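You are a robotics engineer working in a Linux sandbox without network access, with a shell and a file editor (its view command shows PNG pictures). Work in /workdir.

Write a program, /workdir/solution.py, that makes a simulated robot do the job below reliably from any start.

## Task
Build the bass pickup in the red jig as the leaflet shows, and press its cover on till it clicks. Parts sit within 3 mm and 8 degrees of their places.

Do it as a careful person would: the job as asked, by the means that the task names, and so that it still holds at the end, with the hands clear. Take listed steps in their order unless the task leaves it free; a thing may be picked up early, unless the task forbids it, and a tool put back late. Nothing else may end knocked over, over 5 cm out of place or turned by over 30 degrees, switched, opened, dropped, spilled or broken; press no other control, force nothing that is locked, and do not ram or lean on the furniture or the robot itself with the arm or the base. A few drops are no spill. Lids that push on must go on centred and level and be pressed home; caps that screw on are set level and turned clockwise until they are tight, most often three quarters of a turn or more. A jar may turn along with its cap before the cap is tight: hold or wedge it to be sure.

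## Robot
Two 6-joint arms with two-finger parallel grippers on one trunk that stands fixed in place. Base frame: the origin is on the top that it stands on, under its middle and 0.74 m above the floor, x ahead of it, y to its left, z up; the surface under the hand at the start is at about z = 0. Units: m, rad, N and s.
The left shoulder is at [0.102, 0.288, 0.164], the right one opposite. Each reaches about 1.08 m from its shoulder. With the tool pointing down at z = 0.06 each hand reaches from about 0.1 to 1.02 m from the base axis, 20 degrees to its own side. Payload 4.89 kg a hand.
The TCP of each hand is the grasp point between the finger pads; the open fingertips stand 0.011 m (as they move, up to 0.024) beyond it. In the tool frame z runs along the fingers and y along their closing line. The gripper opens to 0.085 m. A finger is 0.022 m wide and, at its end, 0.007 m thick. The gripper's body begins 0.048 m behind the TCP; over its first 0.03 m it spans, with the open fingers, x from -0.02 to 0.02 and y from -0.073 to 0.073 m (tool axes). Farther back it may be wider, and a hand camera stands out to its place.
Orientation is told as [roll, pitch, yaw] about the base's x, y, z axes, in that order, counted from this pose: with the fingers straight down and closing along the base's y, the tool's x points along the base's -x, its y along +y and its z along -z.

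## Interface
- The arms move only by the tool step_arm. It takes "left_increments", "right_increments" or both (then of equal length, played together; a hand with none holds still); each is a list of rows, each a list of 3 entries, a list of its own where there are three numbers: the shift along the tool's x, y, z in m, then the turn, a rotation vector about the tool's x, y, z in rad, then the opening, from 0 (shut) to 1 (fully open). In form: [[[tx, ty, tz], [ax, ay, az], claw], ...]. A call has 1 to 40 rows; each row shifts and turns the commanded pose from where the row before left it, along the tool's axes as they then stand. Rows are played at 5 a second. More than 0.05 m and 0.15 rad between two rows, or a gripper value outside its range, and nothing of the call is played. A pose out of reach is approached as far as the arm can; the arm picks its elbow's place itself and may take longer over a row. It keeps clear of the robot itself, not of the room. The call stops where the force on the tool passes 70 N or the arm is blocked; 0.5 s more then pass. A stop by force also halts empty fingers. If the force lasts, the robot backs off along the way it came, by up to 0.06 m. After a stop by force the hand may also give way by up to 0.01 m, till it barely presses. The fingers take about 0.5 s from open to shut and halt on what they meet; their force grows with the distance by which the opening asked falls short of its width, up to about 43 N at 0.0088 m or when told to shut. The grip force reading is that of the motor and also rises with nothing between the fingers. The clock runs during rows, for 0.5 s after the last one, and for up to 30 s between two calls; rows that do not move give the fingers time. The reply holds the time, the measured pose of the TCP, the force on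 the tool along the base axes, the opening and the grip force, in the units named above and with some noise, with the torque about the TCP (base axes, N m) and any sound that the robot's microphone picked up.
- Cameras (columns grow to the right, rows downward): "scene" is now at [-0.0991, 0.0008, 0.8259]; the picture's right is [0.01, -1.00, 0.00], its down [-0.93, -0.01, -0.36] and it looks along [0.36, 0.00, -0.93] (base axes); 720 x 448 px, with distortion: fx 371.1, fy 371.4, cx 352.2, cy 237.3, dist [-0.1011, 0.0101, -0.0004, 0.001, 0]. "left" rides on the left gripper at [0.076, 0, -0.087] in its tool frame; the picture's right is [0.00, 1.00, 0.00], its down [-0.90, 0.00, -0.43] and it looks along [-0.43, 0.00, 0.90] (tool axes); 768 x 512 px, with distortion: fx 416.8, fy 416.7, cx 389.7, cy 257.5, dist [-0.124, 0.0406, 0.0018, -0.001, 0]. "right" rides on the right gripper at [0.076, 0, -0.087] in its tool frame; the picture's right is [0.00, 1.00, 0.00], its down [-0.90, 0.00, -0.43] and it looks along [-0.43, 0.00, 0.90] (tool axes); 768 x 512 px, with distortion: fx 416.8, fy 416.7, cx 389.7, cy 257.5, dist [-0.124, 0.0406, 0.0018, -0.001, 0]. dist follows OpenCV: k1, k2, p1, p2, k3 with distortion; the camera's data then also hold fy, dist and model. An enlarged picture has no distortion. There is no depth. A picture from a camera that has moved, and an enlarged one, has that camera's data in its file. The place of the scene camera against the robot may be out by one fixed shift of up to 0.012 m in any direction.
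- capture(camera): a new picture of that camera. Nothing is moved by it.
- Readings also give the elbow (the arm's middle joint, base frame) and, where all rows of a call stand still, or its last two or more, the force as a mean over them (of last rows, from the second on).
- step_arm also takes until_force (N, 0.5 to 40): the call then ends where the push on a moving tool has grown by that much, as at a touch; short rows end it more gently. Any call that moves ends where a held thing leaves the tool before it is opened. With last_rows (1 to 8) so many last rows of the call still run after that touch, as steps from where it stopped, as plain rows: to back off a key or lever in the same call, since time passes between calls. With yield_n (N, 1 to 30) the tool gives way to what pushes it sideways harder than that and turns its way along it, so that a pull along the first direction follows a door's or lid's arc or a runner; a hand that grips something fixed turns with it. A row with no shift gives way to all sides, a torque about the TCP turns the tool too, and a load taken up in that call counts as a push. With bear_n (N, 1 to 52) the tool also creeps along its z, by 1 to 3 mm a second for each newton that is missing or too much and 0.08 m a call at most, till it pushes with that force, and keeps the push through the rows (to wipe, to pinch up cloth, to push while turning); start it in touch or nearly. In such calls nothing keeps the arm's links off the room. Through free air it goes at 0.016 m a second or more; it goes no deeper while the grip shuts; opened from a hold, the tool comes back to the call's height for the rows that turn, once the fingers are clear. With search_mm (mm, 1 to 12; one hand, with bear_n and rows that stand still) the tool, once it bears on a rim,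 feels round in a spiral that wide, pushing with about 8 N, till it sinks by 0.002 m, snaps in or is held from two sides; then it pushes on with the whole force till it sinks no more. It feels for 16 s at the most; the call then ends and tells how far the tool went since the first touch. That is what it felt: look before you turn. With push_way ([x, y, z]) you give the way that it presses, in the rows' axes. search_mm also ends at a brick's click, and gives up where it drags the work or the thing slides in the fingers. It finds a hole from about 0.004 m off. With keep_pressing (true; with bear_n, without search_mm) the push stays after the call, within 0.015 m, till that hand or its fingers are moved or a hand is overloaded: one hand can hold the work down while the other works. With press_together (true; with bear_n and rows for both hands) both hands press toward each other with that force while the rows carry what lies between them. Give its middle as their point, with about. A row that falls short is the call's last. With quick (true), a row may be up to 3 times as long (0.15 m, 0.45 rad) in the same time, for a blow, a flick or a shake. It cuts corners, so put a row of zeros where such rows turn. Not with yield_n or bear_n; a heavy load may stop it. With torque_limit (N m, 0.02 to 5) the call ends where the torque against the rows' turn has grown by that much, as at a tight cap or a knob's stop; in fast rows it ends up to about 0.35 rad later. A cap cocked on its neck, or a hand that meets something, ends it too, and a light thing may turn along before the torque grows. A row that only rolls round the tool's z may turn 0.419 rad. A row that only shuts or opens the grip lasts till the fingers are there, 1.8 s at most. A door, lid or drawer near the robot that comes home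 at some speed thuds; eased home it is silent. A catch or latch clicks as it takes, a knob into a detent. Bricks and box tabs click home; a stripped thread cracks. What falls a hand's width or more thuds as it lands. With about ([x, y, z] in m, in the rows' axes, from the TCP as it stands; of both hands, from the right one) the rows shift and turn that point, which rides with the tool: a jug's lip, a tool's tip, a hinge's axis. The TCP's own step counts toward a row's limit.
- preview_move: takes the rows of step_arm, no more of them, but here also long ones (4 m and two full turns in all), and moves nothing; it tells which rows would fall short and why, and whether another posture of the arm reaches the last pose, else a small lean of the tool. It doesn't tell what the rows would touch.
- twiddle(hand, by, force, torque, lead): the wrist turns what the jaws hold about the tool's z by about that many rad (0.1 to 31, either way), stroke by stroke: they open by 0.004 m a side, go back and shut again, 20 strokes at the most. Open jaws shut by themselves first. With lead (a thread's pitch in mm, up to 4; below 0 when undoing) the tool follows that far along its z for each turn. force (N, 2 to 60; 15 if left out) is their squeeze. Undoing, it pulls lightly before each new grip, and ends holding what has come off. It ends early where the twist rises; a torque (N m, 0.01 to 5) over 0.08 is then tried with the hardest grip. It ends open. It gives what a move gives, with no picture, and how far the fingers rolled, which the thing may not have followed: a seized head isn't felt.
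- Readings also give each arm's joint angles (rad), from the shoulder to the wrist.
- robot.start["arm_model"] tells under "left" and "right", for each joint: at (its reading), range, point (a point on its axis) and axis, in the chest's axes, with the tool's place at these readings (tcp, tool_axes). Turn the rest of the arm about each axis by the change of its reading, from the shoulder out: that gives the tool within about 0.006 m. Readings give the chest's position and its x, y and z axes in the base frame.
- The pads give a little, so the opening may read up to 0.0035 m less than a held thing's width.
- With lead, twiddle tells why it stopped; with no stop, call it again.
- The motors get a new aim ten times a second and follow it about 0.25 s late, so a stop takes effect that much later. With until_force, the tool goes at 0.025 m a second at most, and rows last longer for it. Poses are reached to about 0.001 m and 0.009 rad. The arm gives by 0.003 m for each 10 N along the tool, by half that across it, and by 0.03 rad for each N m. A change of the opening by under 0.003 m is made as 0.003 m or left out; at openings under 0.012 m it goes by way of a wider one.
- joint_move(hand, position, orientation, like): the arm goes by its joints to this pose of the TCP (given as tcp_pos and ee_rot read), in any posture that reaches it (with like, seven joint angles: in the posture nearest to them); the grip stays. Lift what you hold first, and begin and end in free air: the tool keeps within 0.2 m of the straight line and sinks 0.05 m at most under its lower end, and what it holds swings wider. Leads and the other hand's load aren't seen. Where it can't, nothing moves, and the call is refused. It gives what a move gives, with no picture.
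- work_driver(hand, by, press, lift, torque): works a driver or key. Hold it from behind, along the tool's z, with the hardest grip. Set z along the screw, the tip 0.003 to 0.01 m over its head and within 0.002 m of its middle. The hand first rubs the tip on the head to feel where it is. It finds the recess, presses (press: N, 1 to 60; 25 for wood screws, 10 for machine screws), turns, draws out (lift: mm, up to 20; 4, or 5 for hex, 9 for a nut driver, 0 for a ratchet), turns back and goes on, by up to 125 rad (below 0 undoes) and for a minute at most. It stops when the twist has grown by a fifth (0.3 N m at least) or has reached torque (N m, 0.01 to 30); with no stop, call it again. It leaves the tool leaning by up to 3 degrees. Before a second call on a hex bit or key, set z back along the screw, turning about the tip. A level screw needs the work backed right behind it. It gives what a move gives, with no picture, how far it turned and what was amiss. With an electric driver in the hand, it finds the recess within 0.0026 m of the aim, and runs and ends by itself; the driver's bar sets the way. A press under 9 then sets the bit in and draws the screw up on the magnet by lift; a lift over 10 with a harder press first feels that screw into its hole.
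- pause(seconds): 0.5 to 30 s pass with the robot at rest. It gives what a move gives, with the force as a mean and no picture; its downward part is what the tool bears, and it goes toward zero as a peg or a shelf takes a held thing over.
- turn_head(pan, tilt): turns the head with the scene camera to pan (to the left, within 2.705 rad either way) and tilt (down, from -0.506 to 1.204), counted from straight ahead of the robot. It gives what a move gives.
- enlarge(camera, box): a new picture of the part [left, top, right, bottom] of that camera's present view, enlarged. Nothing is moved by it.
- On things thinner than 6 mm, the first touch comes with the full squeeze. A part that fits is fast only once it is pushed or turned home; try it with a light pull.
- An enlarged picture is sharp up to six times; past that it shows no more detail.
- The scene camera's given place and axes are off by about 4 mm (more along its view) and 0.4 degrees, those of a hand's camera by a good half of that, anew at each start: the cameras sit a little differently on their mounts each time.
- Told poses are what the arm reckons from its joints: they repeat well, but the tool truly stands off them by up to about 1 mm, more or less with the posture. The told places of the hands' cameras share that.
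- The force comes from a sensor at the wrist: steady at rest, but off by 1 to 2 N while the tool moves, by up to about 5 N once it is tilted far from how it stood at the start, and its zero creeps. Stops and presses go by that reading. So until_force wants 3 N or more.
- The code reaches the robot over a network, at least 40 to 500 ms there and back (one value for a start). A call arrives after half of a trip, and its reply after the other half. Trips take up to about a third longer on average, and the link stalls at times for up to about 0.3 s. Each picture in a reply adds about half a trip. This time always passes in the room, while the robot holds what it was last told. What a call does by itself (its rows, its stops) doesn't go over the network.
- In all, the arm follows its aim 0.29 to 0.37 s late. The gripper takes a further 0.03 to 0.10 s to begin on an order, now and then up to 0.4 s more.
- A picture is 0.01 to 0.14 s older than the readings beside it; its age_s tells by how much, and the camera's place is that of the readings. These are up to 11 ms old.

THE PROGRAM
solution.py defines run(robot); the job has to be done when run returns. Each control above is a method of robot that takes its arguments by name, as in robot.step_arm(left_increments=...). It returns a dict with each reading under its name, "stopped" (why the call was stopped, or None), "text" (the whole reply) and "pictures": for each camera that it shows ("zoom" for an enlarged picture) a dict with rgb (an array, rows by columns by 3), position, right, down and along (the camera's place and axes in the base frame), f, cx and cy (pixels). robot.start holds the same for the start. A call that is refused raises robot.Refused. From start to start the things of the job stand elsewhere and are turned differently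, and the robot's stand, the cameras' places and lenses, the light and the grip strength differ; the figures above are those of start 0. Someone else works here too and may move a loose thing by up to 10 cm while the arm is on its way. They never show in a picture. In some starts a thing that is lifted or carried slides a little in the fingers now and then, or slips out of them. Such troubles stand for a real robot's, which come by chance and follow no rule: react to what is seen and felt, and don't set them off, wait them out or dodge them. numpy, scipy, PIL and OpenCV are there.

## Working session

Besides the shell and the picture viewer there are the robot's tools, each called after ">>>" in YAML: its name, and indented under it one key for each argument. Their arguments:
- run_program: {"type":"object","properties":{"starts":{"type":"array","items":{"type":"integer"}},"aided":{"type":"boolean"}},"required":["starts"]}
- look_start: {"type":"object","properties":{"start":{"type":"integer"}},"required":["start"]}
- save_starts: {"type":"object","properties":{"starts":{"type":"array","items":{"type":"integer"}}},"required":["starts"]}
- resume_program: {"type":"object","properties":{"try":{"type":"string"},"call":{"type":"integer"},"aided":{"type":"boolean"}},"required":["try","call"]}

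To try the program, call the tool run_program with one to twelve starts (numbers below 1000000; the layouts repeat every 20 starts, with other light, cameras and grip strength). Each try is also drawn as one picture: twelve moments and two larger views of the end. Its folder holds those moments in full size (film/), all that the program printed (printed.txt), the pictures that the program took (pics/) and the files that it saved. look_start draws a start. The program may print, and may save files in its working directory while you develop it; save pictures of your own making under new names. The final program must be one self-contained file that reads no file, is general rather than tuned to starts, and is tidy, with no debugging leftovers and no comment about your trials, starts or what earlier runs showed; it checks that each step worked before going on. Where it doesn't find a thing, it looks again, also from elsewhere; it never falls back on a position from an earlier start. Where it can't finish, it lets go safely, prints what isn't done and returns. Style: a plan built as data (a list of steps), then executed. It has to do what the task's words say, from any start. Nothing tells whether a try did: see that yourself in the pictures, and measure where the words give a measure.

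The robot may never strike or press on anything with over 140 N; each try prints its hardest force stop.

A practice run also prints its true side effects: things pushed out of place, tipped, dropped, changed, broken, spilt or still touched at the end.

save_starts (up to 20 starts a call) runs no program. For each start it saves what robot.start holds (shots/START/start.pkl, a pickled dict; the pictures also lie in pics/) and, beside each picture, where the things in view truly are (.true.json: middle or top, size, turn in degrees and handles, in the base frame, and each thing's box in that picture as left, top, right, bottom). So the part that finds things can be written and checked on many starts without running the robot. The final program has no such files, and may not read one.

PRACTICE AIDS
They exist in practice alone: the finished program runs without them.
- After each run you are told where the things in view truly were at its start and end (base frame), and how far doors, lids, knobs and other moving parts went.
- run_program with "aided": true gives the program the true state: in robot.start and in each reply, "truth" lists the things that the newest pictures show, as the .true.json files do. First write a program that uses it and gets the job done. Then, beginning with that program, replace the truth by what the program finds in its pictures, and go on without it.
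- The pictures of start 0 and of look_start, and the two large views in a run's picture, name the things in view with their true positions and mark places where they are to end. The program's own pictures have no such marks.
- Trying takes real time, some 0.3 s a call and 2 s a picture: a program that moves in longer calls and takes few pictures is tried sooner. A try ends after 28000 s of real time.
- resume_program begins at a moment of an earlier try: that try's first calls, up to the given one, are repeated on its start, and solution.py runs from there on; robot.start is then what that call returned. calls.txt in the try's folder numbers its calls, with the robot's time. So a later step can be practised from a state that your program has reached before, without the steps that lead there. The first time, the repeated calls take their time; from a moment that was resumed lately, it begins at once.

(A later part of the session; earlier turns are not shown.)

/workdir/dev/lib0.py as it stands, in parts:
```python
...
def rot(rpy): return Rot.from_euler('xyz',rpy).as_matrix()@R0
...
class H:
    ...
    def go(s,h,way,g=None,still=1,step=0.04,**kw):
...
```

>>> run_program:
  starts: [6,8,10,11,12,13,14,15,16,17,18,19]
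  aided: true

```text
start 6: the program crashed; ended at 5 s after 3 calls; force stops 0; side effects: none; picture: runs/006_start6/film.png
truly, at the start (base frame, m): brass baseplate middle [0.327, 0.192, 0.027], turned -113.0 degrees; maple spacer middle [0.242, 0.265, 0.02], turned -90.0 degrees; maple spacer middle [0.242, 0.22, 0.02], turned -90.0 degrees; alnico bar middle [0.24, 0.15, 0.02], turned -90.0 degrees; wound coil middle [0.415, -0.135, 0.015], turned -90.0 degrees; wound coil middle [0.348, -0.178, 0.015], turned -69.0 degrees; pole piece middle [0.174, 0.006, 0.011], turned 167.0 degrees; pole piece middle [0.145, -0.003, 0.011], turned -137.0 degrees; pole piece middle [0.219, -0.132, 0.02], turned 130.0 degrees; pole piece middle [0.319, -0.058, 0.02], turned 161.0 degrees; pole piece middle [0.273, -0.08, 0.02], turned -73.0 degrees; pole piece middle [0.27, -0.277, 0.011], turned 143.0 degrees; pickup cover middle [0.412, 0.215, 0.02], turned -90.0 degrees; pickup leaflet middle [0.583, 0.121, 0.133], turned -92.0 degrees; yellow duster middle [0.432, -0.408, 0.022], its own corners [[0.554, -0.389, 0.021], [0.492, -0.415, 0.0], [0.324, -0.393, 0.002], [0.299, -0.414, 0.025]], 20% lying open; pickup jig middle [0.33, 0.04, 0.016], turned -90.0 degrees
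truly, at the end (base frame, m): brass baseplate middle [0.327, 0.192, 0.027], turned -113.0 degrees; maple spacer middle [0.242, 0.265, 0.02], turned -90.0 degrees; maple spacer middle [0.242, 0.22, 0.02], turned -90.0 degrees; alnico bar middle [0.24, 0.15, 0.02], turned -90.0 degrees; wound coil middle [0.415, -0.135, 0.015], turned -90.0 degrees; wound coil middle [0.348, -0.178, 0.015], turned -69.0 degrees; pole piece middle [0.174, 0.006, 0.011], turned 167.0 degrees; pole piece middle [0.145, -0.003, 0.011], turned -137.0 degrees; pole piece middle [0.219, -0.132, 0.02], turned 130.0 degrees; pole piece middle [0.319, -0.058, 0.02], turned 161.0 degrees; pole piece middle [0.273, -0.08, 0.02], turned -73.0 degrees; pole piece middle [0.27, -0.277, 0.011], turned 143.0 degrees; pickup cover middle [0.412, 0.215, 0.02], turned -90.0 degrees; orange t-shirt middle [0.479, 0.482, 0.037], its own corners (two of the hem, then the upper outer ends) [[0.488, 0.566, 0.002], [0.505, 0.474, 0.002], [0.378, 0.465, 0.001], [0.553, 0.54, 0.001]], the middle of its top edge [0.416, 0.387, 0.002], 17% lying open; yellow duster middle [0.432, -0.408, 0.022], its own corners [[0.554, -0.389, 0.021], [0.492, -0.415, 0.0], [0.324, -0.393, 0.002], [0.299, -0.414, 0.025]], 20% lying open; pickup leaflet middle [0.583, 0.121, 0.133], turned -92.0 degrees
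Traceback (most recent call last):
  File "solution.py", line 52, in run
    robot.turn_head(pan=0.0,tilt=1.2)
    ~~~~~~~~~~~~~~~^^^^^^^^^^^^^^^^^^
Refused: no such method

start 8: the program crashed; ended at 5 s after 3 calls; force stops 0; side effects: none; picture: runs/006_start8/film.png
truly, at the start (base frame, m): brass baseplate middle [0.325, 0.165, 0.027], turned -90.0 degrees; maple spacer middle [0.242, 0.17, 0.02], turned -90.0 degrees; alnico bar middle [0.24, 0.1, 0.02], turned -90.0 degrees; wound coil middle [0.463, -0.218, 0.012], turned -25.0 degrees; wound coil middle [0.34, -0.222, 0.015], turned 102.0 degrees; pickup cover middle [0.425, 0.093, 0.02], turned -85.0 degrees; pickup leaflet middle [0.575, 0.04, 0.133], turned -90.0 degrees; yellow duster middle [0.432, -0.458, 0.022], its own corners [[0.554, -0.439, 0.021], [0.492, -0.464, 0.0], [0.324, -0.442, 0.002], [0.299, -0.464, 0.025]], 20% lying open; pickup jig middle [0.33, -0.01, 0.016], turned -90.0 degrees; pickup job board middle [0.33, -0.01, 0.009], turned -90.0 degrees
truly, at the end (base frame, m): brass baseplate middle [0.325, 0.165, 0.027], turned -90.0 degrees; wound coil middle [0.463, -0.218, 0.012], turned -25.0 degrees; wound coil middle [0.34, -0.222, 0.015], turned 102.0 degrees; pickup cover middle [0.425, 0.093, 0.02], turned -85.0 degrees; orange t-shirt middle [0.479, 0.433, 0.037], its own corners (two of the hem, then the upper outer ends) [[0.488, 0.516, 0.002], [0.505, 0.425, 0.002], [0.377, 0.415, 0.001], [0.553, 0.49, 0.001]], the middle of its top edge [0.415, 0.337, 0.002], 17% lying open; yellow duster middle [0.432, -0.458, 0.022], its own corners [[0.554, -0.439, 0.021], [0.492, -0.464, 0.0], [0.324, -0.442, 0.002], [0.299, -0.464, 0.025]],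 20% lying open
Traceback (most recent call last):
  File "solution.py", line 52, in run
    robot.turn_head(pan=0.0,tilt=1.2)
    ~~~~~~~~~~~~~~~^^^^^^^^^^^^^^^^^^
Refused: no such method

start 10: the program ran to its end; ended at 14 s after 12 calls; force stops 0; side effects: none; picture: runs/006_start10/film.png
truly, at the start (base frame, m): brass baseplate middle [0.322, 0.16, 0.024], turned 175.0 degrees; maple spacer middle [0.242, 0.265, 0.02], turned -90.0 degrees; maple spacer middle [0.242, 0.22, 0.02], turned -90.0 degrees; alnico bar middle [0.24, 0.15, 0.02], turned -90.0 degrees; wound coil middle [0.415, -0.135, 0.015], turned -90.0 degrees; wound coil middle [0.332, -0.134, 0.015], turned -86.0 degrees; pickup cover middle [0.412, 0.215, 0.02], turned -90.0 degrees; pickup leaflet middle [0.58, 0.141, 0.133], turned -93.0 degrees; yellow duster middle [0.432, -0.408, 0.022], its own corners [[0.554, -0.389, 0.021], [0.492, -0.414, 0.0], [0.324, -0.392, 0.002], [0.299, -0.414, 0.025]], 20% lying open; pickup jig middle [0.33, 0.04, 0.016], turned -90.0 degrees; pickup job board middle [0.33, 0.04, 0.009], turned -90.0 degrees; orange t-shirt middle [0.479, 0.483, 0.037], its own corners (two of the hem, then the upper outer ends) [[0.488, 0.566, 0.002], [0.505, 0.475, 0.002], [0.377, 0.465, 0.001], [0.553, 0.54, 0.001]], the middle of its top edge [0.415, 0.387, 0.002], 17% lying open
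truly, at the end (base frame, m): brass baseplate middle [0.322, 0.16, 0.024], turned 175.0 degrees; maple spacer middle [0.242, 0.265, 0.02], turned -90.0 degrees; maple spacer middle [0.242, 0.22, 0.02], turned -90.0 degrees; alnico bar middle [0.24, 0.15, 0.02], turned -90.0 degrees; wound coil middle [0.415, -0.135, 0.015], turned -90.0 degrees; wound coil middle [0.332, -0.134, 0.015], turned -86.0 degrees; pole piece middle [0.177, 0.001, 0.011], turned -161.0 degrees; pole piece middle [0.206, -0.013, 0.011], turned 177.0 degrees; pole piece middle [0.313, -0.255, 0.011], turned -97.0 degrees; pole piece middle [0.078, -0.195, 0.011], turned -66.0 degrees; pole piece middle [0.114, -0.085, 0.011], turned -155.0 degrees; pole piece middle [0.169, -0.075, 0.011], turned -43.0 degrees; pole piece middle [0.263, -0.227, 0.011], turned 57.0 degrees; pole piece middle [0.118, -0.201, 0.011], turned 122.0 degrees; pickup cover middle [0.412, 0.215, 0.02], turned -90.0 degrees; pickup jig middle [0.33, 0.04, 0.016], turned -90.0 degrees
8 poles

start 11: the program ran to its end; ended at 13 s after 12 calls; force stops 0; side effects: none; picture: runs/006_start11/film.png
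truly, at the start (base frame, m): brass baseplate middle [0.275, 0.215, 0.027], turned -90.0 degrees; maple spacer middle [0.192, 0.265, 0.02], turned -90.0 degrees; maple spacer middle [0.192, 0.22, 0.02], turned -90.0 degrees; alnico bar middle [0.19, 0.15, 0.02], turned -90.0 degrees; wound coil middle [0.362, -0.088, 0.015], turned -7.0 degrees; wound coil middle [0.306, -0.176, 0.015], turned -100.0 degrees; pole piece middle [0.045, -0.094, 0.011], turned -114.0 degrees; pole piece middle [0.142, -0.04, 0.011], turned -11.0 degrees; pole piece middle [0.203, -0.33, 0.011], turned 169.0 degrees; pole piece middle [0.069, -0.194, 0.011], turned 97.0 degrees; pole piece middle [0.101, -0.038, 0.011], turned 8.0 degrees; pole piece middle [0.107, -0.096, 0.011], turned 44.0 degrees; pole piece middle [0.054, -0.147, 0.011], turned 101.0 degrees; pole piece middle [0.16, -0.208, 0.011], turned -1.0 degrees; pickup cover middle [0.365, 0.233, 0.02], turned -66.0 degrees; pickup leaflet middle [0.535, 0.126, 0.133], turned -93.0 degrees
truly, at the end (base frame, m): brass baseplate middle [0.275, 0.215, 0.027], turned -90.0 degrees; maple spacer middle [0.192, 0.265, 0.02], turned -90.0 degrees; maple spacer middle [0.192, 0.22, 0.02], turned -90.0 degrees; alnico bar middle [0.19, 0.15, 0.02], turned -90.0 degrees; wound coil middle [0.362, -0.088, 0.015], turned -7.0 degrees; wound coil middle [0.306, -0.176, 0.015], turned -100.0 degrees; pole piece middle [0.045, -0.094, 0.011], turned -114.0 degrees; pole piece middle [0.142, -0.04, 0.011], turned -11.0 degrees; pole piece middle [0.203, -0.33, 0.011], turned 169.0 degrees; pole piece middle [0.069, -0.194, 0.011], turned 97.0 degrees; pole piece middle [0.101, -0.038, 0.011], turned 8.0 degrees; pole piece middle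 [0.107, -0.096, 0.011], turned 44.0 degrees; pole piece middle [0.054, -0.147, 0.011], turned 101.0 degrees; pole piece middle [0.16, -0.208, 0.011], turned -1.0 degrees; pickup cover middle [0.365, 0.233, 0.02], turned -66.0 degrees; pickup jig middle [0.28, 0.04, 0.016], turned -90.0 degrees
8 poles

start 12: the program ran to its end; ended at 10 s after 12 calls; force stops 0; side effects: none; picture: runs/006_start12/film.png
truly, at the start (base frame, m): brass baseplate middle [0.325, 0.215, 0.027], turned -90.0 degrees; maple spacer middle [0.242, 0.265, 0.02], turned -90.0 degrees; maple spacer middle [0.242, 0.22, 0.02], turned -90.0 degrees; alnico bar middle [0.24, 0.15, 0.02], turned -90.0 degrees; wound coil middle [0.436, -0.168, 0.015], turned -156.0 degrees; wound coil middle [0.384, -0.108, 0.015], turned -176.0 degrees; pickup cover middle [0.414, 0.2, 0.02], turned 93.0 degrees; pickup leaflet middle [0.576, 0.098, 0.133], turned -90.0 degrees; yellow duster middle [0.432, -0.408, 0.022], its own corners [[0.554, -0.389, 0.021], [0.492, -0.415, 0.0], [0.324, -0.393, 0.002], [0.299, -0.414, 0.025]], 20% lying open; pickup jig middle [0.33, 0.04, 0.016], turned -90.0 degrees; orange t-shirt middle [0.479, 0.482, 0.037], its own corners (two of the hem, then the upper outer ends) [[0.488, 0.566, 0.002], [0.505, 0.474, 0.002], [0.378, 0.465, 0.001], [0.553, 0.54, 0.001]], the middle of its top edge [0.416, 0.387, 0.002], 17% lying open; pickup job board middle [0.33, 0.04, 0.009], turned -90.0 degrees
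truly, at the end (base frame, m): brass baseplate middle [0.325, 0.215, 0.027], turned -90.0 degrees; maple spacer middle [0.242, 0.265, 0.02], turned -90.0 degrees; maple spacer middle [0.242, 0.22, 0.02], turned -90.0 degrees; alnico bar middle [0.24, 0.15, 0.02], turned -90.0 degrees; wound coil middle [0.436, -0.168, 0.015], turned -156.0 degrees; wound coil middle [0.384, -0.108, 0.015], turned -176.0 degrees; pole piece middle [0.163, -0.103, 0.011], turned -128.0 degrees; pole piece middle [0.246, -0.031, 0.02], turned 147.0 degrees; pole piece middle [0.13, -0.153, 0.011], turned -29.0 degrees; pole piece middle [0.189, -0.199, 0.011], turned 51.0 degrees; pole piece middle [0.139, -0.055, 0.011], turned -70.0 degrees; pole piece middle [0.159, -0.025, 0.011], turned -89.0 degrees; pole piece middle [0.277, -0.176, 0.02], turned 87.0 degrees; pole piece middle [0.295, -0.215, 0.02], turned -75.0 degrees; pickup cover middle [0.414, 0.2, 0.02], turned 93.0 degrees; pickup jig middle [0.33, 0.04, 0.016], turned -90.0 degrees
8 poles

start 13: the program ran to its end; ended at 13 s after 12 calls; force stops 0; side effects: none; picture: runs/006_start13/film.png
truly, at the start (base frame, m): brass baseplate middle [0.225, 0.215, 0.027], turned -90.0 degrees; maple spacer middle [0.142, 0.265, 0.02], turned -90.0 degrees; maple spacer middle [0.142, 0.22, 0.02], turned -90.0 degrees; alnico bar middle [0.14, 0.15, 0.02], turned -90.0 degrees; wound coil middle [0.352, 0.058, 0.012], turned 85.0 degrees; wound coil middle [0.26, -0.135, 0.015], turned -90.0 degrees; pole piece middle [0.164, -0.008, 0.02], turned 28.0 degrees; pole piece middle [0.179, -0.243, 0.011], turned 46.0 degrees; pole piece middle [0.086, -0.048, 0.011], turned 21.0 degrees; pole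 piece middle [0.128, -0.035, 0.02], turned -84.0 degrees; pole piece middle [0.147, -0.244, 0.011], turned 152.0 degrees; pole piece middle [0.094, -0.236, 0.011], turned 167.0 degrees; pickup cover middle [0.312, 0.215, 0.02], turned -90.0 degrees; pickup leaflet middle [0.475, 0.09, 0.133], turned -90.0 degrees; yellow duster middle [0.332, -0.408, 0.022], its own corners [[0.454, -0.389, 0.021], [0.392, -0.414, 0.0], [0.224, -0.392, 0.002], [0.199, -0.414, 0.025]], 20% lying open; orange t-shirt middle [0.379, 0.483, 0.037], its own corners (two of the hem, then the upper outer ends) [[0.388, 0.566, 0.002], [0.405, 0.475, 0.002], [0.277, 0.465, 0.001], [0.453, 0.54, 0.001]], the middle of its top edge [0.315, 0.387, 0.002], 17% lying open
truly, at the end (base frame, m): brass baseplate middle [0.225, 0.215, 0.027], turned -90.0 degrees; maple spacer middle [0.142, 0.265, 0.02], turned -90.0 degrees; maple spacer middle [0.142, 0.22, 0.02], turned -90.0 degrees; alnico bar middle [0.14, 0.15, 0.02], turned -90.0 degrees; wound coil middle [0.352, 0.058, 0.012], turned 85.0 degrees; wound coil middle [0.26, -0.135, 0.015], turned -90.0 degrees; pole piece middle [0.164, -0.008, 0.02], turned 28.0 degrees; pole piece middle [0.164, -0.31, 0.011], turned -99.0 degrees; pole piece middle [0.179, -0.243, 0.011], turned 46.0 degrees; pole piece middle [0.086, -0.048, 0.011], turned 21.0 degrees; pole piece middle [0.128, -0.035, 0.02], turned -84.0 degrees; pole piece middle [0.147, -0.244, 0.011], turned 152.0 degrees; pole piece middle [0.094, -0.236, 0.011], turned 167.0 degrees; pickup cover middle [0.312, 0.215, 0.02], turned -90.0 degrees; pickup jig middle [0.23, 0.04, 0.016], turned -90.0 degrees; pickup job board middle [0.23, 0.04, 0.009], turned -90.0 degrees
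8 poles

start 14: the program ran to its end; ended at 12 s after 12 calls; force stops 0; side effects: none; picture: runs/006_start14/film.png
truly, at the start (base frame, m): brass baseplate middle [0.325, 0.215, 0.027], turned -90.0 degrees; maple spacer middle [0.242, 0.265, 0.02], turned -90.0 degrees; maple spacer middle [0.242, 0.22, 0.02], turned -90.0 degrees; alnico bar middle [0.24, 0.15, 0.02], turned -90.0 degrees; wound coil middle [0.428, 0.036, 0.015], turned -119.0 degrees; wound coil middle [0.37, -0.093, 0.015], turned -116.0 degrees; pole piece middle [0.182, -0.105, 0.011], turned 113.0 degrees; pole piece middle [0.219, -0.182, 0.02], turned 180.0 degrees; pole piece middle [0.205, -0.229, 0.011], turned -88.0 degrees; pickup cover middle [0.412, 0.215, 0.02], turned -90.0 degrees; pickup leaflet middle [0.578, 0.112, 0.133], turned -90.0 degrees; yellow duster middle [0.432, -0.408, 0.022], its own corners [[0.554, -0.389, 0.021], [0.492, -0.415, 0.0], [0.324, -0.393, 0.002], [0.299, -0.414, 0.025]], 20% lying open; orange t-shirt middle [0.479, 0.482, 0.037], its own corners (two of the hem, then the upper outer ends) [[0.488, 0.566, 0.002], [0.505, 0.474, 0.002], [0.378, 0.465, 0.001], [0.553, 0.54, 0.001]], the middle of its top edge [0.416, 0.387, 0.002], 17% lying open
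truly, at the end (base frame, m): brass baseplate middle [0.325, 0.215, 0.027], turned -90.0 degrees; maple spacer middle [0.242, 0.265, 0.02], turned -90.0 degrees; maple spacer middle [0.242, 0.22, 0.02], turned -90.0 degrees; alnico bar middle [0.24, 0.15, 0.02], turned -90.0 degrees; wound coil middle [0.428, 0.036, 0.015], turned -119.0 degrees; wound coil middle [0.37, -0.093, 0.015], turned -116.0 degrees; pole piece middle [0.182, -0.105, 0.011], turned 113.0 degrees; pole piece middle [0.163, 0.012, 0.011], turned 77.0 degrees; pole piece middle [0.205, -0.156, 0.011], turned -22.0 degrees; pole piece middle [0.219, -0.182, 0.02], turned 180.0 degrees; pole piece middle [0.274, -0.076, 0.02], turned -135.0 degrees; pole piece middle [0.112, -0.098, 0.011], turned -156.0 degrees; pole piece middle [0.205, -0.229, 0.011], turned -88.0 degrees; pole piece middle [0.308, -0.26, 0.011], turned 11.0 degrees; pickup cover middle [0.412, 0.215, 0.02], turned -90.0 degrees; pickup jig middle [0.33, 0.04, 0.016], turned -90.0 degrees
8 poles

start 15: the program ran to its end; ended at 16 s after 12 calls; force stops 0; side effects: none; picture: runs/006_start15/film.png
truly, at the start (base frame, m): brass baseplate middle [0.424, -0.002, 0.019], turned 100.0 degrees; maple spacer middle [0.242, 0.165, 0.02], turned -90.0 degrees; maple spacer middle [0.242, 0.12, 0.02], turned -90.0 degrees; alnico bar middle [0.24, 0.05, 0.02], turned -90.0 degrees; wound coil middle [0.412, -0.208, 0.015], turned -98.0 degrees; wound coil middle [0.36, -0.235, 0.015], turned -90.0 degrees; pole piece middle [0.138, -0.12, 0.011], turned -94.0 degrees; pole piece middle [0.128, -0.195, 0.011], turned -87.0 degrees; pole piece middle [0.275, -0.364, 0.011], turned -151.0 degrees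; pole piece middle [0.168, -0.096, 0.011], turned -174.0 degrees; pole piece middle [0.234, -0.142, 0.02], turned -175.0 degrees; pole piece middle [0.276, -0.284, 0.02], turned -146.0 degrees; pickup cover middle [0.379, 0.118, 0.02], turned -93.0 degrees; pickup leaflet middle [0.575, -0.01, 0.133], turned -90.0 degrees; yellow duster middle [0.432, -0.508, 0.022], its own corners [[0.554, -0.489, 0.021], [0.492, -0.514, 0.0], [0.324, -0.492, 0.002], [0.299, -0.514, 0.025]], 20% lying open; pickup jig middle [0.33, -0.06, 0.016], turned -90.0 degrees
truly, at the end (base frame, m): brass baseplate middle [0.424, -0.002, 0.019], turned 100.0 degrees; maple spacer middle [0.242, 0.165, 0.02], turned -90.0 degrees; maple spacer middle [0.242, 0.12, 0.02], turned -90.0 degrees; alnico bar middle [0.24, 0.05, 0.02], turned -90.0 degrees; wound coil middle [0.412, -0.208, 0.015], turned -98.0 degrees; wound coil middle [0.36, -0.235, 0.015], turned -90.0 degrees; pole piece middle [0.138, -0.12, 0.011], turned -94.0 degrees; pole piece middle [0.128, -0.195, 0.011], turned -87.0 degrees; pole piece middle [0.218, -0.341, 0.005], turned 180.0 degrees; pole piece middle [0.275, -0.364, 0.011], turned -151.0 degrees; pole piece middle [0.168, -0.096, 0.011], turned -174.0 degrees; pole piece middle [0.234, -0.142, 0.02], turned -175.0 degrees; pole piece middle [0.232, -0.42, 0.011], turned -177.0 degrees; pole piece middle [0.276, -0.284, 0.02], turned -146.0 degrees; pickup cover middle [0.379, 0.118, 0.02], turned -93.0 degrees; pickup jig middle [0.33, -0.06, 0.016], turned -90.0 degrees
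8 poles

start 16: the program ran to its end; ended at 10 s after 12 calls; force stops 0; side effects: none; picture: runs/006_start16/film.png
truly, at the start (base frame, m): brass baseplate middle [0.325, 0.215, 0.027], turned -90.0 degrees; maple spacer middle [0.242, 0.265, 0.02], turned -90.0 degrees; maple spacer middle [0.242, 0.22, 0.02], turned -90.0 degrees; alnico bar middle [0.24, 0.15, 0.02], turned -90.0 degrees; wound coil middle [0.415, -0.135, 0.015], turned -90.0 degrees; wound coil middle [0.333, -0.164, 0.015], turned -95.0 degrees; pole piece middle [0.202, -0.216, 0.005], turned -88.0 degrees; pickup cover middle [0.412, 0.215, 0.02], turned -90.0 degrees; pickup leaflet middle [0.572, 0.127, 0.133], turned -87.0 degrees; yellow duster middle [0.432, -0.408, 0.022], its own corners [[0.554, -0.389, 0.021], [0.492, -0.415, 0.0], [0.324, -0.393, 0.002], [0.299, -0.414, 0.025]], 20% lying open; orange t-shirt middle [0.479, 0.482, 0.037], its own corners (two of the hem, then the upper outer ends) [[0.488, 0.566, 0.002], [0.505, 0.474, 0.002], [0.378, 0.465, 0.001], [0.553, 0.54, 0.001]], the middle of its top edge [0.416, 0.387, 0.002], 17% lying open; pickup jig middle [0.33, 0.04, 0.016], turned -90.0 degrees; pickup job board middle [0.33, 0.04, 0.009], turned -90.0 degrees
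truly, at the end (base frame, m): brass baseplate middle [0.325, 0.215, 0.027], turned -90.0 degrees; maple spacer middle [0.242, 0.265, 0.02], turned -90.0 degrees; maple spacer middle [0.242, 0.22, 0.02], turned -90.0 degrees; alnico bar middle [0.24, 0.15, 0.02], turned -90.0 degrees; wound coil middle [0.415, -0.135, 0.015], turned -90.0 degrees; wound coil middle [0.333, -0.164, 0.015], turned -95.0 degrees; pole piece middle [0.191, -0.046, 0.011], turned 157.0 degrees; pole piece middle [0.209, -0.123, 0.011], turned 10.0 degrees; pole piece middle [0.276, -0.129, 0.02], turned -41.0 degrees; pole piece middle [0.202, -0.216, 0.005], turned -88.0 degrees; pole piece middle [0.118, -0.085, 0.011], turned 158.0 degrees; pole piece middle [0.145, -0.078, 0.011], turned -70.0 degrees; pole piece middle [0.208, -0.176, 0.011], turned 76.0 degrees; pole piece middle [0.12, -0.178, 0.011], turned 125.0 degrees; pickup cover middle [0.412, 0.215, 0.02], turned -90.0 degrees; pickup jig middle [0.33, 0.04, 0.016], turned -90.0 degrees
8 poles

start 17: the program ran to its end; ended at 13 s after 12 calls; force stops 0; side effects: none; picture: runs/006_start17/film.png
truly, at the start (base frame, m): brass baseplate middle [0.325, 0.215, 0.027], turned -90.0 degrees; maple spacer middle [0.242, 0.265, 0.02], turned -90.0 degrees; maple spacer middle [0.242, 0.22, 0.02], turned -90.0 degrees; alnico bar middle [0.24, 0.15, 0.02], turned -90.0 degrees; wound coil middle [0.417, -0.063, 0.015], turned 80.0 degrees; wound coil middle [0.353, -0.174, 0.015], turned -137.0 degrees; pole piece middle [0.287, -0.055, 0.02], turned 11.0 degrees; pole piece middle [0.275, -0.249, 0.011], turned -179.0 degrees; pole piece middle [0.185, -0.208, 0.011], turned -156.0 degrees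; pole piece middle [0.072, -0.172, 0.011], turned -64.0 degrees; pole piece middle [0.138, -0.187, 0.011], turned -99.0 degrees; pickup cover middle [0.412, 0.215, 0.02], turned -90.0 degrees; pickup leaflet middle [0.573, 0.111, 0.133], turned -88.0 degrees; orange t-shirt middle [0.479, 0.483, 0.037], its own corners (two of the hem, then the upper outer ends) [[0.488, 0.566, 0.002], [0.505, 0.475, 0.002], [0.377, 0.465, 0.001], [0.553, 0.54, 0.001]], the middle of its top edge [0.415, 0.387, 0.002], 17% lying open; yellow duster middle [0.432, -0.408, 0.022], its own corners [[0.554, -0.389, 0.021], [0.492, -0.414, 0.0], [0.324, -0.392, 0.002], [0.299, -0.414, 0.025]], 20% lying open; pickup jig middle [0.33, 0.04, 0.016], turned -90.0 degrees
truly, at the end (base frame, m): brass baseplate middle [0.325, 0.215, 0.027], turned -90.0 degrees; maple spacer middle [0.242, 0.265, 0.02], turned -90.0 degrees; maple spacer middle [0.242, 0.22, 0.02], turned -90.0 degrees; alnico bar middle [0.24, 0.15, 0.02], turned -90.0 degrees; wound coil middle [0.417, -0.063, 0.015], turned 80.0 degrees; wound coil middle [0.353, -0.174, 0.015], turned -137.0 degrees; pole piece middle [0.236, -0.013, 0.02], turned -85.0 degrees; pole piece middle [0.287, -0.055, 0.02], turned 11.0 degrees; pole piece middle [0.275, -0.249, 0.011], turned -179.0 degrees; pole piece middle [0.185, -0.208, 0.011], turned -156.0 degrees; pole piece middle [0.21, -0.083, 0.011], turned 134.0 degrees; pole piece middle [0.169, -0.065, 0.011], turned -48.0 degrees; pole piece middle [0.072, -0.172, 0.011], turned -64.0 degrees; pole piece middle [0.138, -0.187, 0.011], turned -99.0 degrees; pickup cover middle [0.412, 0.215, 0.02], turned -90.0 degrees; pickup jig middle [0.33, 0.04, 0.016], turned -90.0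 degrees
8 poles

start 18: the program ran to its end; ended at 10 s after 12 calls; force stops 0; side effects: none; picture: runs/006_start18/film.png
truly, at the start (base frame, m): brass baseplate middle [0.325, 0.165, 0.027], turned -90.0 degrees; maple spacer middle [0.242, 0.215, 0.02], turned -90.0 degrees; maple spacer middle [0.242, 0.17, 0.02], turned -90.0 degrees; alnico bar middle [0.24, 0.1, 0.02], turned -90.0 degrees; wound coil middle [0.424, -0.097, 0.015], turned 116.0 degrees; wound coil middle [0.389, -0.224, 0.015], turned -112.0 degrees; pickup cover middle [0.408, 0.178, 0.02], turned -94.0 degrees; pickup leaflet middle [0.573, 0.031, 0.133], turned -91.0 degrees; yellow duster middle [0.432, -0.458, 0.022], its own corners [[0.554, -0.439, 0.021], [0.492, -0.464, 0.0], [0.324, -0.442, 0.002], [0.299, -0.464, 0.025]], 20% lying open; pickup jig middle [0.33, -0.01, 0.016], turned -90.0 degrees; pickup job board middle [0.33, -0.01, 0.009], turned -90.0 degrees
truly, at the end (base frame, m): brass baseplate middle [0.325, 0.165, 0.027], turned -90.0 degrees; maple spacer middle [0.242, 0.215, 0.02], turned -90.0 degrees; maple spacer middle [0.242, 0.17, 0.02], turned -90.0 degrees; alnico bar middle [0.24, 0.1, 0.02], turned -90.0 degrees; wound coil middle [0.424, -0.097, 0.015], turned 116.0 degrees; wound coil middle [0.389, -0.224, 0.015], turned -112.0 degrees; pole piece middle [0.205, -0.173, 0.011], turned -73.0 degrees; pole piece middle [0.168, -0.053, 0.011], turned -41.0 degrees; pole piece middle [0.27, -0.293, 0.011], turned -12.0 degrees; pole piece middle [0.278, -0.241, 0.02], turned 77.0 degrees; pole piece middle [0.198, -0.049, 0.011], turned 175.0 degrees; pole piece middle [0.135, -0.145, 0.011], turned -144.0 degrees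; pole piece middle [0.195, -0.348, 0.011], turned 165.0 degrees; pole piece middle [0.148, -0.197, 0.011], turned 110.0 degrees; pickup cover middle [0.408, 0.178, 0.02], turned -94.0 degrees; pickup jig middle [0.33, -0.01, 0.016], turned -90.0 degrees
8 poles

start 19: the program ran to its end; ended at 14 s after 12 calls; force stops 0; side effects: none; picture: runs/006_start19/film.png
truly, at the start (base frame, m): brass baseplate middle [0.275, 0.165, 0.027], turned -90.0 degrees; maple spacer middle [0.192, 0.215, 0.02], turned -90.0 degrees; maple spacer middle [0.192, 0.17, 0.02], turned -90.0 degrees; alnico bar middle [0.19, 0.1, 0.02], turned -90.0 degrees; wound coil middle [0.422, -0.203, 0.012], turned -5.0 degrees; wound coil middle [0.309, -0.148, 0.015], turned -108.0 degrees; pickup cover middle [0.362, 0.165, 0.02], turned -90.0 degrees; pickup leaflet middle [0.543, 0.074, 0.133], turned -94.0 degrees; yellow duster middle [0.382, -0.458, 0.022], its own corners [[0.504, -0.439, 0.021], [0.442, -0.464, 0.0], [0.274, -0.442, 0.002], [0.249, -0.464, 0.025]], 20% lying open; pickup jig middle [0.28, -0.01, 0.016], turned -90.0 degrees
truly, at the end (base frame, m): brass baseplate middle [0.275, 0.165, 0.027], turned -90.0 degrees; maple spacer middle [0.192, 0.215, 0.02], turned -90.0 degrees; maple spacer middle [0.192, 0.17, 0.02], turned -90.0 degrees; alnico bar middle [0.19, 0.1, 0.02], turned -90.0 degrees; wound coil middle [0.422, -0.203, 0.012], turned -5.0 degrees; wound coil middle [0.309, -0.148, 0.015], turned -108.0 degrees; pole piece middle [0.131, -0.12, 0.011], turned 140.0 degrees; pole piece middle [0.267, -0.345, 0.011], turned -10.0 degrees; pole piece middle [0.049, -0.231, 0.011], turned 147.0 degrees; pole piece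 middle [0.067, -0.101, 0.011], turned -81.0 degrees; pole piece middle [0.171, -0.129, 0.02], turned 148.0 degrees; pole piece middle [0.128, -0.265, 0.011], turned -90.0 degrees; pole piece middle [0.126, -0.197, 0.011], turned -76.0 degrees; pickup cover middle [0.362, 0.165, 0.02], turned -90.0 degrees; pickup jig middle [0.28, -0.01, 0.016], turned -90.0 degrees; pickup job board middle [0.28, -0.01, 0.009], turned -90.0 degrees
8 poles
```

```bash
cd /workdir; python3 -c "
import pickle,numpy as np,cv2
ims=[]
for s in range(20):
    d=pickle.load(open(f'shots/{s}/start.pkl','rb'))
    p=d['pictures']['scene']
    print(s,p['position'],p['along'],p['f'],p['rgb'].shape,d.get('head pan, tilt'),d['pictures']['left']['f'],d['pictures']['left']['rgb'].shape,d['pictures']['right']['f'],d['left_tcp_pos'],d['right_tcp_pos'],np.round(d['arm_model']['left']['point'][0],3),d['chest position'])
    im=cv2.resize(p['rgb'][:,:,::-1],(400,250),interpolation=cv2.INTER_AREA); cv2.putText(im,str(s),(5,25),0,0.8,(0,255,255),2); ims.append(im)
cv2.imwrite('dev/m.png',np.vstack([np.hstack(ims[i:i+4]) for i in range(0,20,4)]))
"
```

```text
0 [-9.910e-02  8.000e-04  8.259e-01] [ 0.3644  0.0043 -0.9312] 371.1 (448, 720, 3) [0.012, 1.197] 416.8 (512, 768, 3) 416.8 [0.4929, 0.4158, 0.2937] [0.55, -0.1117, 0.2799] [0.06 0.42 0.  ] [0.0001, -0.0002, 0.164]
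1 [-0.0968  0.0079  0.828 ] [ 0.3911  0.0486 -0.9191] 415.6 (448, 720, 3) [0.124, 1.166] 416.8 (512, 768, 3) 416.8 [0.5309, 0.1819, 0.3023] [0.6039, -0.3835, 0.2716] [0.06 0.42 0.  ] [-0.0001, 0.0, 0.1639]
2 [-0.092  -0.0335  0.8386] [ 0.4748 -0.2346 -0.8483] 353.0 (448, 720, 3) [-0.459, 1.012] 416.8 (512, 768, 3) 416.8 [0.5195, 0.2108, 0.3351] [0.6618, -0.3546, 0.2701] [0.06 0.42 0.  ] [-0.0001, -0.0001, 0.1641]
3 [-0.0976 -0.0158  0.8285] [ 0.3897 -0.0983 -0.9157] 391.1 (448, 720, 3) [-0.248, 1.157] 416.8 (512, 768, 3) 416.8 [0.3885, -0.0039, 0.3552] [0.4314, -0.4203, 0.2708] [0.06 0.42 0.  ] [-0.0, 0.0001, 0.164]
4 [-0.0933 -0.0057  0.8306] [ 0.4281 -0.0373 -0.9029] 379.0 (448, 720, 3) [-0.087, 1.126] 416.8 (512, 768, 3) 416.8 [0.538, 0.158, 0.2643] [0.5127, -0.2278, 0.2791] [0.06 0.42 0.  ] [-0.0001, 0.0001, 0.164]
5 [-0.0938 -0.0246  0.8337] [ 0.4407 -0.164  -0.8826] 395.9 (448, 720, 3) [-0.356, 1.082] 416.8 (512, 768, 3) 416.8 [0.5286, 0.1883, 0.2648] [0.5737, -0.2654, 0.2783] [0.06 0.42 0.  ] [-0.0001, 0.0001, 0.164]
6 [0.1205 0.9691 0.1966] [ 0.2186 -0.9752 -0.0338] 581.4 (448, 720, 3) None 416.8 (512, 768, 3) 416.8 [0.5292, 0.1861, 0.255] [0.5525, -0.2851, 0.3027] [0.06 0.42 0.  ] [0.0002, 0.0001, 0.164]
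7 [-0.0999  0.0122  0.8263] [ 0.3612  0.0734 -0.9296] 390.0 (448, 720, 3) [0.201, 1.194] 416.8 (512, 768, 3) 416.8 [0.6329, 0.4707, 0.2582] [0.5525, -0.094, 0.2855] [0.06 0.42 0.  ] [-0.0001, 0.0, 0.1639]
8 [-0.7127  1.3217  1.4085] [ 0.5288 -0.6308 -0.5678] 581.4 (448, 720, 3) None 416.8 (512, 768, 3) 416.8 [0.5597, 0.0394, 0.333] [0.5206, -0.4932, 0.346] [0.06 0.42 0.  ] [0.0001, 0.0001, 0.164]
9 [-0.096   0.0194  0.8305] [ 0.4105  0.1241 -0.9034] 352.5 (448, 720, 3) [0.293, 1.127] 416.8 (512, 768, 3) 416.8 [0.538, 0.1599, 0.264] [0.494, -0.2656, 0.3287] [0.06 0.42 0.  ] [-0.0, -0.0001, 0.1641]
10 [-0.0959 -0.0114  0.8291] [ 0.4036 -0.0713 -0.9122] 380.6 (448, 720, 3) [-0.175, 1.148] 416.8 (512, 768, 3) 416.8 [0.5388, 0.1543, 0.2909] [0.518, -0.2983, 0.2569] [0.06 0.42 0.  ] [-0.0001, -0.0001, 0.1641]
11 [-0.0987  0.0049  0.8263] [ 0.3688  0.029  -0.9291] 417.4 (448, 720, 3) [0.079, 1.192] 416.8 (512, 768, 3) 416.8 [0.5219, 0.208, 0.2641] [0.5833, -0.2199, 0.2845] [0.06 0.42 0.  ] [0.0001, 0.0001, 0.1639]
12 [-0.0928  0.0013  0.8308] [ 0.4328  0.0083 -0.9014] 345.9 (448, 720, 3) [0.019, 1.122] 416.8 (512, 768, 3) 416.8 [0.5241, 0.2007, 0.3456] [0.566, -0.2221, 0.2767] [0.06 0.42 0.  ] [-0.0003, -0.0, 0.1639]
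13 [-0.1004 -0.0141  0.8262] [ 0.3575 -0.0845 -0.9301] 416.9 (448, 720, 3) [-0.232, 1.196] 416.8 (512, 768, 3) 416.8 [0.5207, 0.2089, 0.3136] [0.4761, -0.2968, 0.3531] [0.06 0.42 0.  ] [0.0, -0.0001, 0.164]
14 [-0.0949 -0.0055  0.8292] [ 0.4101 -0.0352 -0.9114] 401.4 (448, 720, 3) [-0.086, 1.147] 416.8 (512, 768, 3) 416.8 [0.6435, 0.2397, 0.2906] [0.5992, -0.299, 0.2893] [0.06 0.42 0.  ] [-0.0001, -0.0001, 0.1639]
15 [-0.0943 -0.0162  0.8311] [ 0.4256 -0.1047 -0.8988] 431.3 (448, 720, 3) [-0.241, 1.117] 416.8 (512, 768, 3) 416.8 [0.5609, -0.0057, 0.3216] [0.3959, -0.5816, 0.2554] [0.06 0.42 0.  ] [-0.0001, 0.0001, 0.164]
16 [-9.930e-02 -2.000e-04  8.259e-01] [ 0.3624 -0.0018 -0.932 ] 356.0 (448, 720, 3) [-0.005, 1.201] 416.8 (512, 768, 3) 416.8 [0.6153, 0.2291, 0.2959] [0.5893, -0.242, 0.2464] [0.06 0.42 0.  ] [0.0, -0.0, 0.1637]
17 [-0.0904  0.0124  0.8338] [ 0.464   0.0828 -0.8819] 391.7 (448, 720, 3) [0.176, 1.08] 416.8 (512, 768, 3) 416.8 [0.6298, 0.2106, 0.2987] [0.5296, -0.1861, 0.3558] [0.06 0.42 0.  ] [-0.0002, -0.0001, 0.1641]
18 [-0.0949  0.0025  0.8291] [ 0.41    0.0155 -0.912 ] 353.0 (448, 720, 3) [0.038, 1.148] 416.8 (512, 768, 3) 416.8 [0.6361, 0.0645, 0.2862] [0.4882, -0.3608, 0.3342] [0.06 0.42 0.  ] [0.0001, 0.0001, 0.164]
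19 [-0.0941 -0.0399  0.8398] [ 0.4638 -0.2809 -0.8402] 367.4 (448, 720, 3) [-0.545, 0.998] 416.8 (512, 768, 3) 416.8 [0.5581, 0.0593, 0.3534] [0.5764, -0.4466, 0.3164] [0.06 0.42 0.  ] [-0.0001, -0.0, 0.164]
```

View /workdir/dev/m.png

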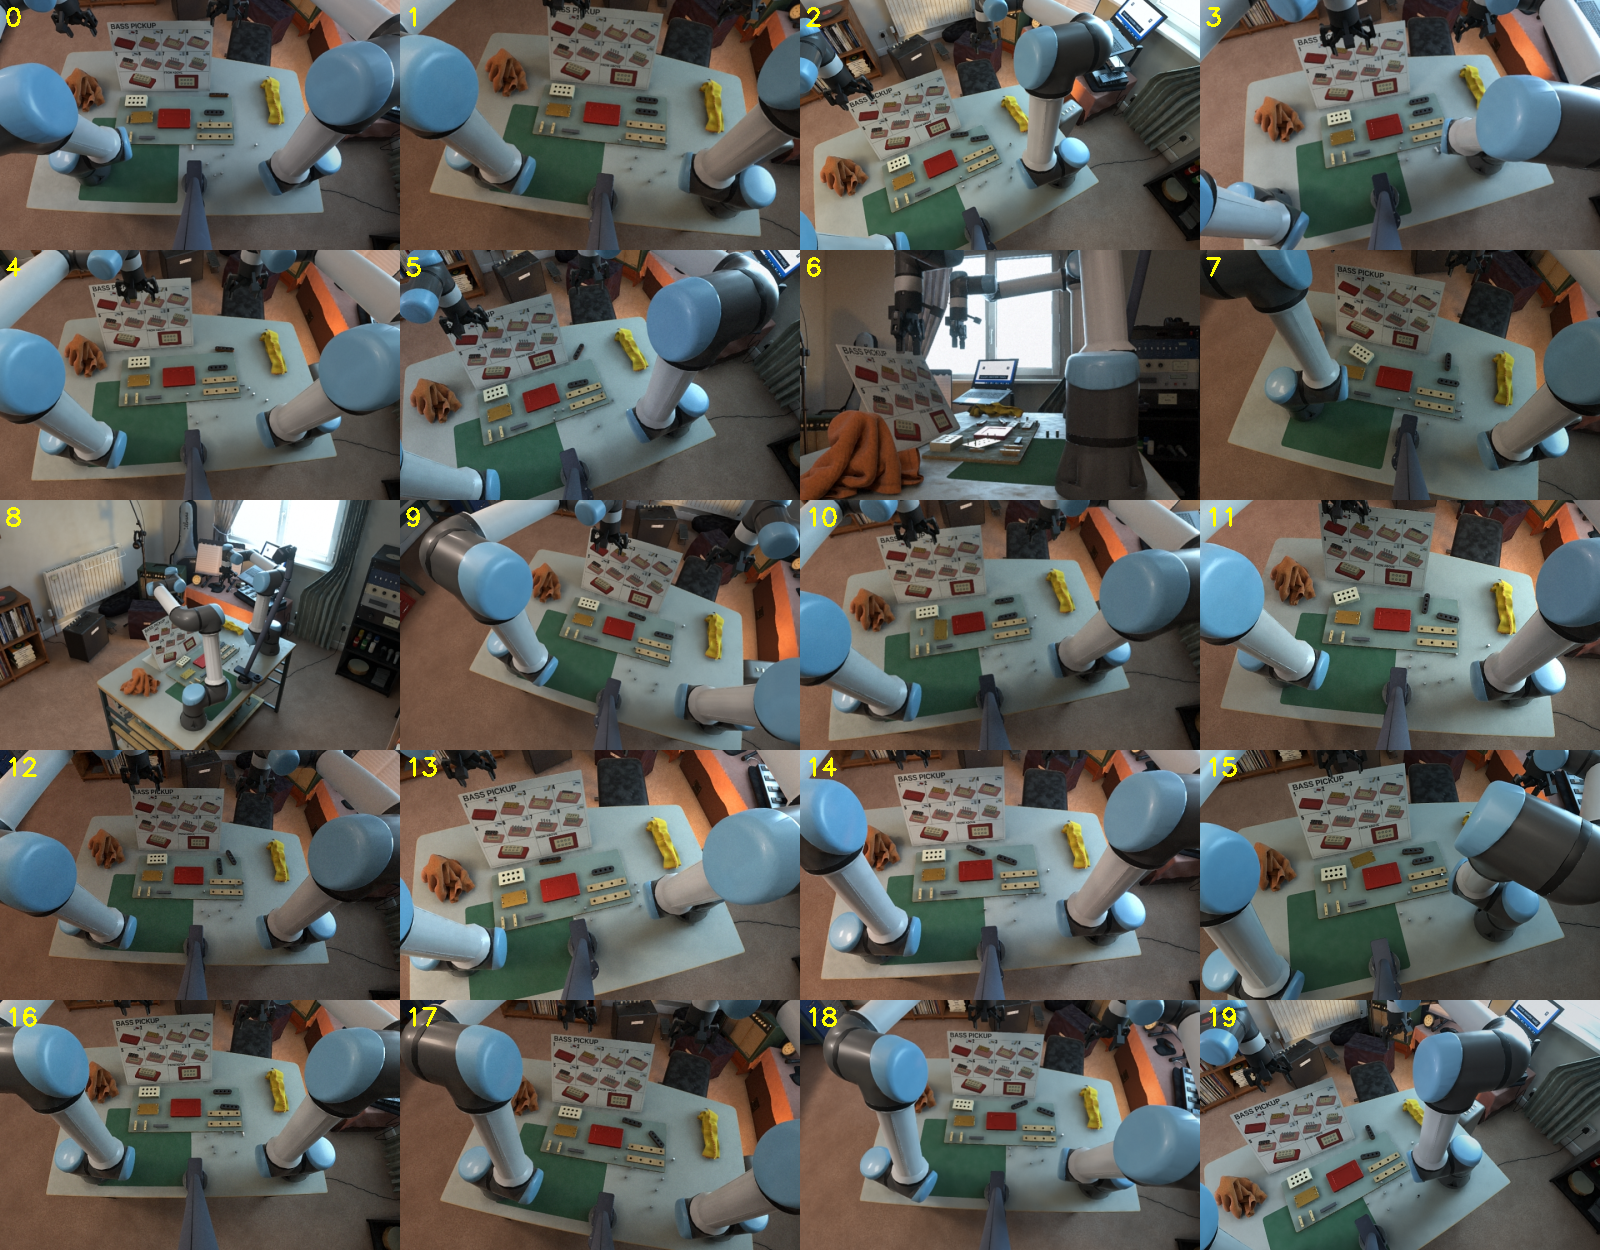

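```bash
cd /workdir; python3 - <<'E'
import json,glob,pickle
L={}
for s in range(20):
    T={}
    for f in glob.glob(f'runs/00[56]_start{s}/truth.json'):
        for t in json.load(open(f)): T[(t['name'],tuple(t['centre']))]=t
    for f in glob.glob(f'shots/{s}/pics/*.true.json'):
        for t in json.load(open(f))['things']: T[(t['name'],tuple(t['centre']))]=t
    L[s]=list(T.values())
json.dump(L,open('dev/layouts.json','w'))
E
cat dev/lib0.py > solution.py; cat >> solution.py <<'E'
def run(robot):
    h=H(robot)
    h.go('right',[([0.45,-0.38,0.35],rot([0,0,0]))])
    h.go('left',[([0.45,0.18,0.35],rot([0,0,0])),([0.33,0.04,0.2],rot([0,0,0])),([0.33,0.04,0.08],rot([0,0,0]))])
    def st(d,n=1,g=1,**kw):
        r=robot.step_arm(left_increments=[[list(d),[0,0,0],g]]*n,**kw); h.last=r
        print(d,n,r['left_tcp_pos'],r['left_ee_rot'],r['left_joint angles'],r['left_wrist_force'],r['left_finger_gap'],r['stopped'],r['time_s'])
    for i in range(3): st([0,0,0])
    for i in range(8): st([0.0002,0,0])
    for i in range(8): st([0,0.0002,0])
    for i in range(4): st([0,-0.0005,0])
    for i in range(4): st([0,0,0.0003])
    st([0,0,0.002],10); st([0,0,0]); st([0,0,-0.002],10); st([0,0,0])
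    for g in (1,0.8,0.635,0.45,0.27,0.11,0):
        h.go('left',[([0.33,0.04,0.055],rot([0,0,0]))],g=g,still=4)
        st([0,0,0.002],20,g,until_force=4)
        st([0,0,0],3,g)
E
```

```text
(no output)
```

>>> run_program:
  starts: [1]

```text
start 1: the program ran to its end; ended at 84 s after 54 calls; force stops 0; side effects: bj jig is still touched; picture: runs/007_start1/film.png
truly, at the start (base frame, m): brass baseplate middle [0.325, 0.215, 0.027], turned -90.0 degrees; maple spacer middle [0.242, 0.265, 0.02], turned -90.0 degrees; maple spacer middle [0.242, 0.22, 0.02], turned -90.0 degrees; alnico bar middle [0.24, 0.15, 0.02], turned -90.0 degrees; wound coil middle [0.415, -0.135, 0.015], turned -90.0 degrees; wound coil middle [0.36, -0.135, 0.015], turned -90.0 degrees; pole piece middle [0.226, -0.116, 0.02], turned 126.0 degrees; pole piece middle [0.127, -0.09, 0.011], turned -104.0 degrees; pole piece middle [0.129, -0.212, 0.011], turned -69.0 degrees; pole piece middle [0.23, -0.212, 0.02], turned -74.0 degrees; pole piece middle [0.17, -0.106, 0.011], turned -175.0 degrees; pole piece middle [0.224, -0.036, 0.02], turned 24.0 degrees; pole piece middle [0.088, -0.159, 0.011], turned 131.0 degrees; pickup cover middle [0.412, 0.215, 0.02], turned -90.0 degrees; pickup leaflet middle [0.568, 0.071, 0.133], turned -90.0 degrees; yellow duster middle [0.432, -0.408, 0.022], its own corners [[0.554, -0.389, 0.021], [0.492, -0.415, 0.0], [0.324, -0.393, 0.002], [0.299, -0.414, 0.025]], 20% lying open
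truly, at the end (base frame, m): brass baseplate middle [0.325, 0.215, 0.027], turned -90.0 degrees; maple spacer middle [0.242, 0.265, 0.02], turned -90.0 degrees; maple spacer middle [0.242, 0.22, 0.02], turned -90.0 degrees; alnico bar middle [0.24, 0.15, 0.02], turned -90.0 degrees; wound coil middle [0.415, -0.135, 0.015], turned -90.0 degrees; wound coil middle [0.36, -0.135, 0.015], turned -90.0 degrees; pole piece middle [0.226, -0.116, 0.02], turned 126.0 degrees; pole piece middle [0.127, -0.09, 0.011], turned -104.0 degrees; pole piece middle [0.129, -0.212, 0.011], turned -69.0 degrees; pole piece middle [0.23, -0.212, 0.02], turned -74.0 degrees; pole piece middle [0.17, -0.106, 0.011], turned -175.0 degrees; pole piece middle [0.224, -0.036, 0.02], turned 24.0 degrees; pole piece middle [0.199, -0.282, 0.011], turned -81.0 degrees; pole piece middle [0.088, -0.159, 0.011], turned 131.0 degrees; pickup cover middle [0.412, 0.215, 0.02], turned -90.0 degrees; pickup jig middle [0.33, 0.04, 0.016], turned -90.0 degrees
, 2.429, 1.573, 0.661] [0.0, -0.2, 0.8] 0.054 None 60.9
left -> [0.33  0.04  0.055] [0. 0. 0.] got [0.33   0.0406 0.0553] [-0.007, -0.002, 0.0] None t 62.8 F [-0.1, -0.5, 0.4] gap 0.038 J [0.658, 0.178, 0.0, 2.208, 2.391, 1.566, 0.658] []
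[0, 0, 0.002] 20 [0.33, 0.0406, 0.0426] [-0.007, -0.002, 0.0] [0.658, 0.206, 0.0, 2.218, 2.429, 1.566, 0.658] [0.6, -0.1, -0.1] 0.038 stopped in row 8 (left hand): the force on the tool changed by as much as was asked; the commanded pose now lies on the row's line, as far along as the tool got 65.2
[0, 0, 0] 3 [0.33, 0.0406, 0.0427] [-0.007, -0.002, 0.0] [0.658, 0.206, 0.0, 2.218, 2.431, 1.566, 0.658] [0.5, 0.0, 0.0] 0.038 None 66.6
left -> [0.33  0.04  0.055] [0. 0. 0.] got [0.33   0.0397 0.055 ] [0.002, 0.0, 0.0] None t 68.5 F [0.6, -0.1, -0.3] gap 0.0232 J [0.663, 0.183, 0.0, 2.201, 2.382, 1.573, 0.661] []
[0, 0, 0.002] 20 [0.33, 0.0394, 0.044] [0.002, 0.0, 0.0] [0.663, 0.208, 0.0, 2.21, 2.417, 1.573, 0.661] [0.3, -0.3, -0.2] 0.0232 stopped in row 8 (left hand): the force on the tool changed by as much as was asked; the commanded pose now lies on the row's line, as far along as the tool got 70.8
[0, 0, 0] 3 [0.3301, 0.0394, 0.044] [0.002, 0.0, 0.0] [0.663, 0.208, 0.0, 2.21, 2.417, 1.573, 0.663] [0.4, -0.4, -0.7] 0.0232 None 72.2
left -> [0.33  0.04  0.055] [0. 0. 0.] got [0.3301 0.0402 0.055 ] [0.002, 0.0, 0.0] None t 74.1 F [0.6, 0.1, -0.4] gap 0.01 J [0.661, 0.182, 0.0, 2.201, 2.382, 1.573, 0.661] []
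[0, 0, 0.002] 20 [0.3303, 0.0402, 0.0444] [0.002, 0.0, 0.0] [0.661, 0.206, 0.0, 2.211, 2.417, 1.573, 0.661] [-0.6, -0.2, 1.0] 0.01 stopped in row 8 (left hand): the force on the tool changed by as much as was asked; the commanded pose now lies on the row's line, as far along as the tool got 76.4
[0, 0, 0] 3 [0.3304, 0.0402, 0.0444] [0.002, 0.0, 0.0] [0.661, 0.206, 0.0, 2.211, 2.417, 1.573, 0.661] [-0.3, -0.2, 0.5] 0.01 None 77.8
left -> [0.33  0.04  0.055] [0. 0. 0.] got [0.3296 0.0404 0.0545] [0.002, 0.0, 0.0] None t 79.7 F [0.2, 0.0, 0.2] gap 0.0 J [0.663, 0.183, 0.0, 2.203, 2.384, 1.573, 0.661] []
[0, 0, 0.002] 20 [0.3296, 0.0399, 0.0438] [0.002, 0.0, 0.0] [0.663, 0.206, 0.0, 2.211, 2.417, 1.573, 0.661] [0.3, -0.1, 0.5] 0.0 stopped in row 8 (left hand): the force on the tool changed by as much as was asked; the commanded pose now lies on the row's line, as far along as the tool got 82.0
[0, 0, 0] 3 [0.3296, 0.0399, 0.0438] [0.002, 0.0, 0.0] [0.663, 0.206, 0.0, 2.211, 2.417, 1.573, 0.661] [0.1, 0.2, 0.0] 0.0 None 83.5
```

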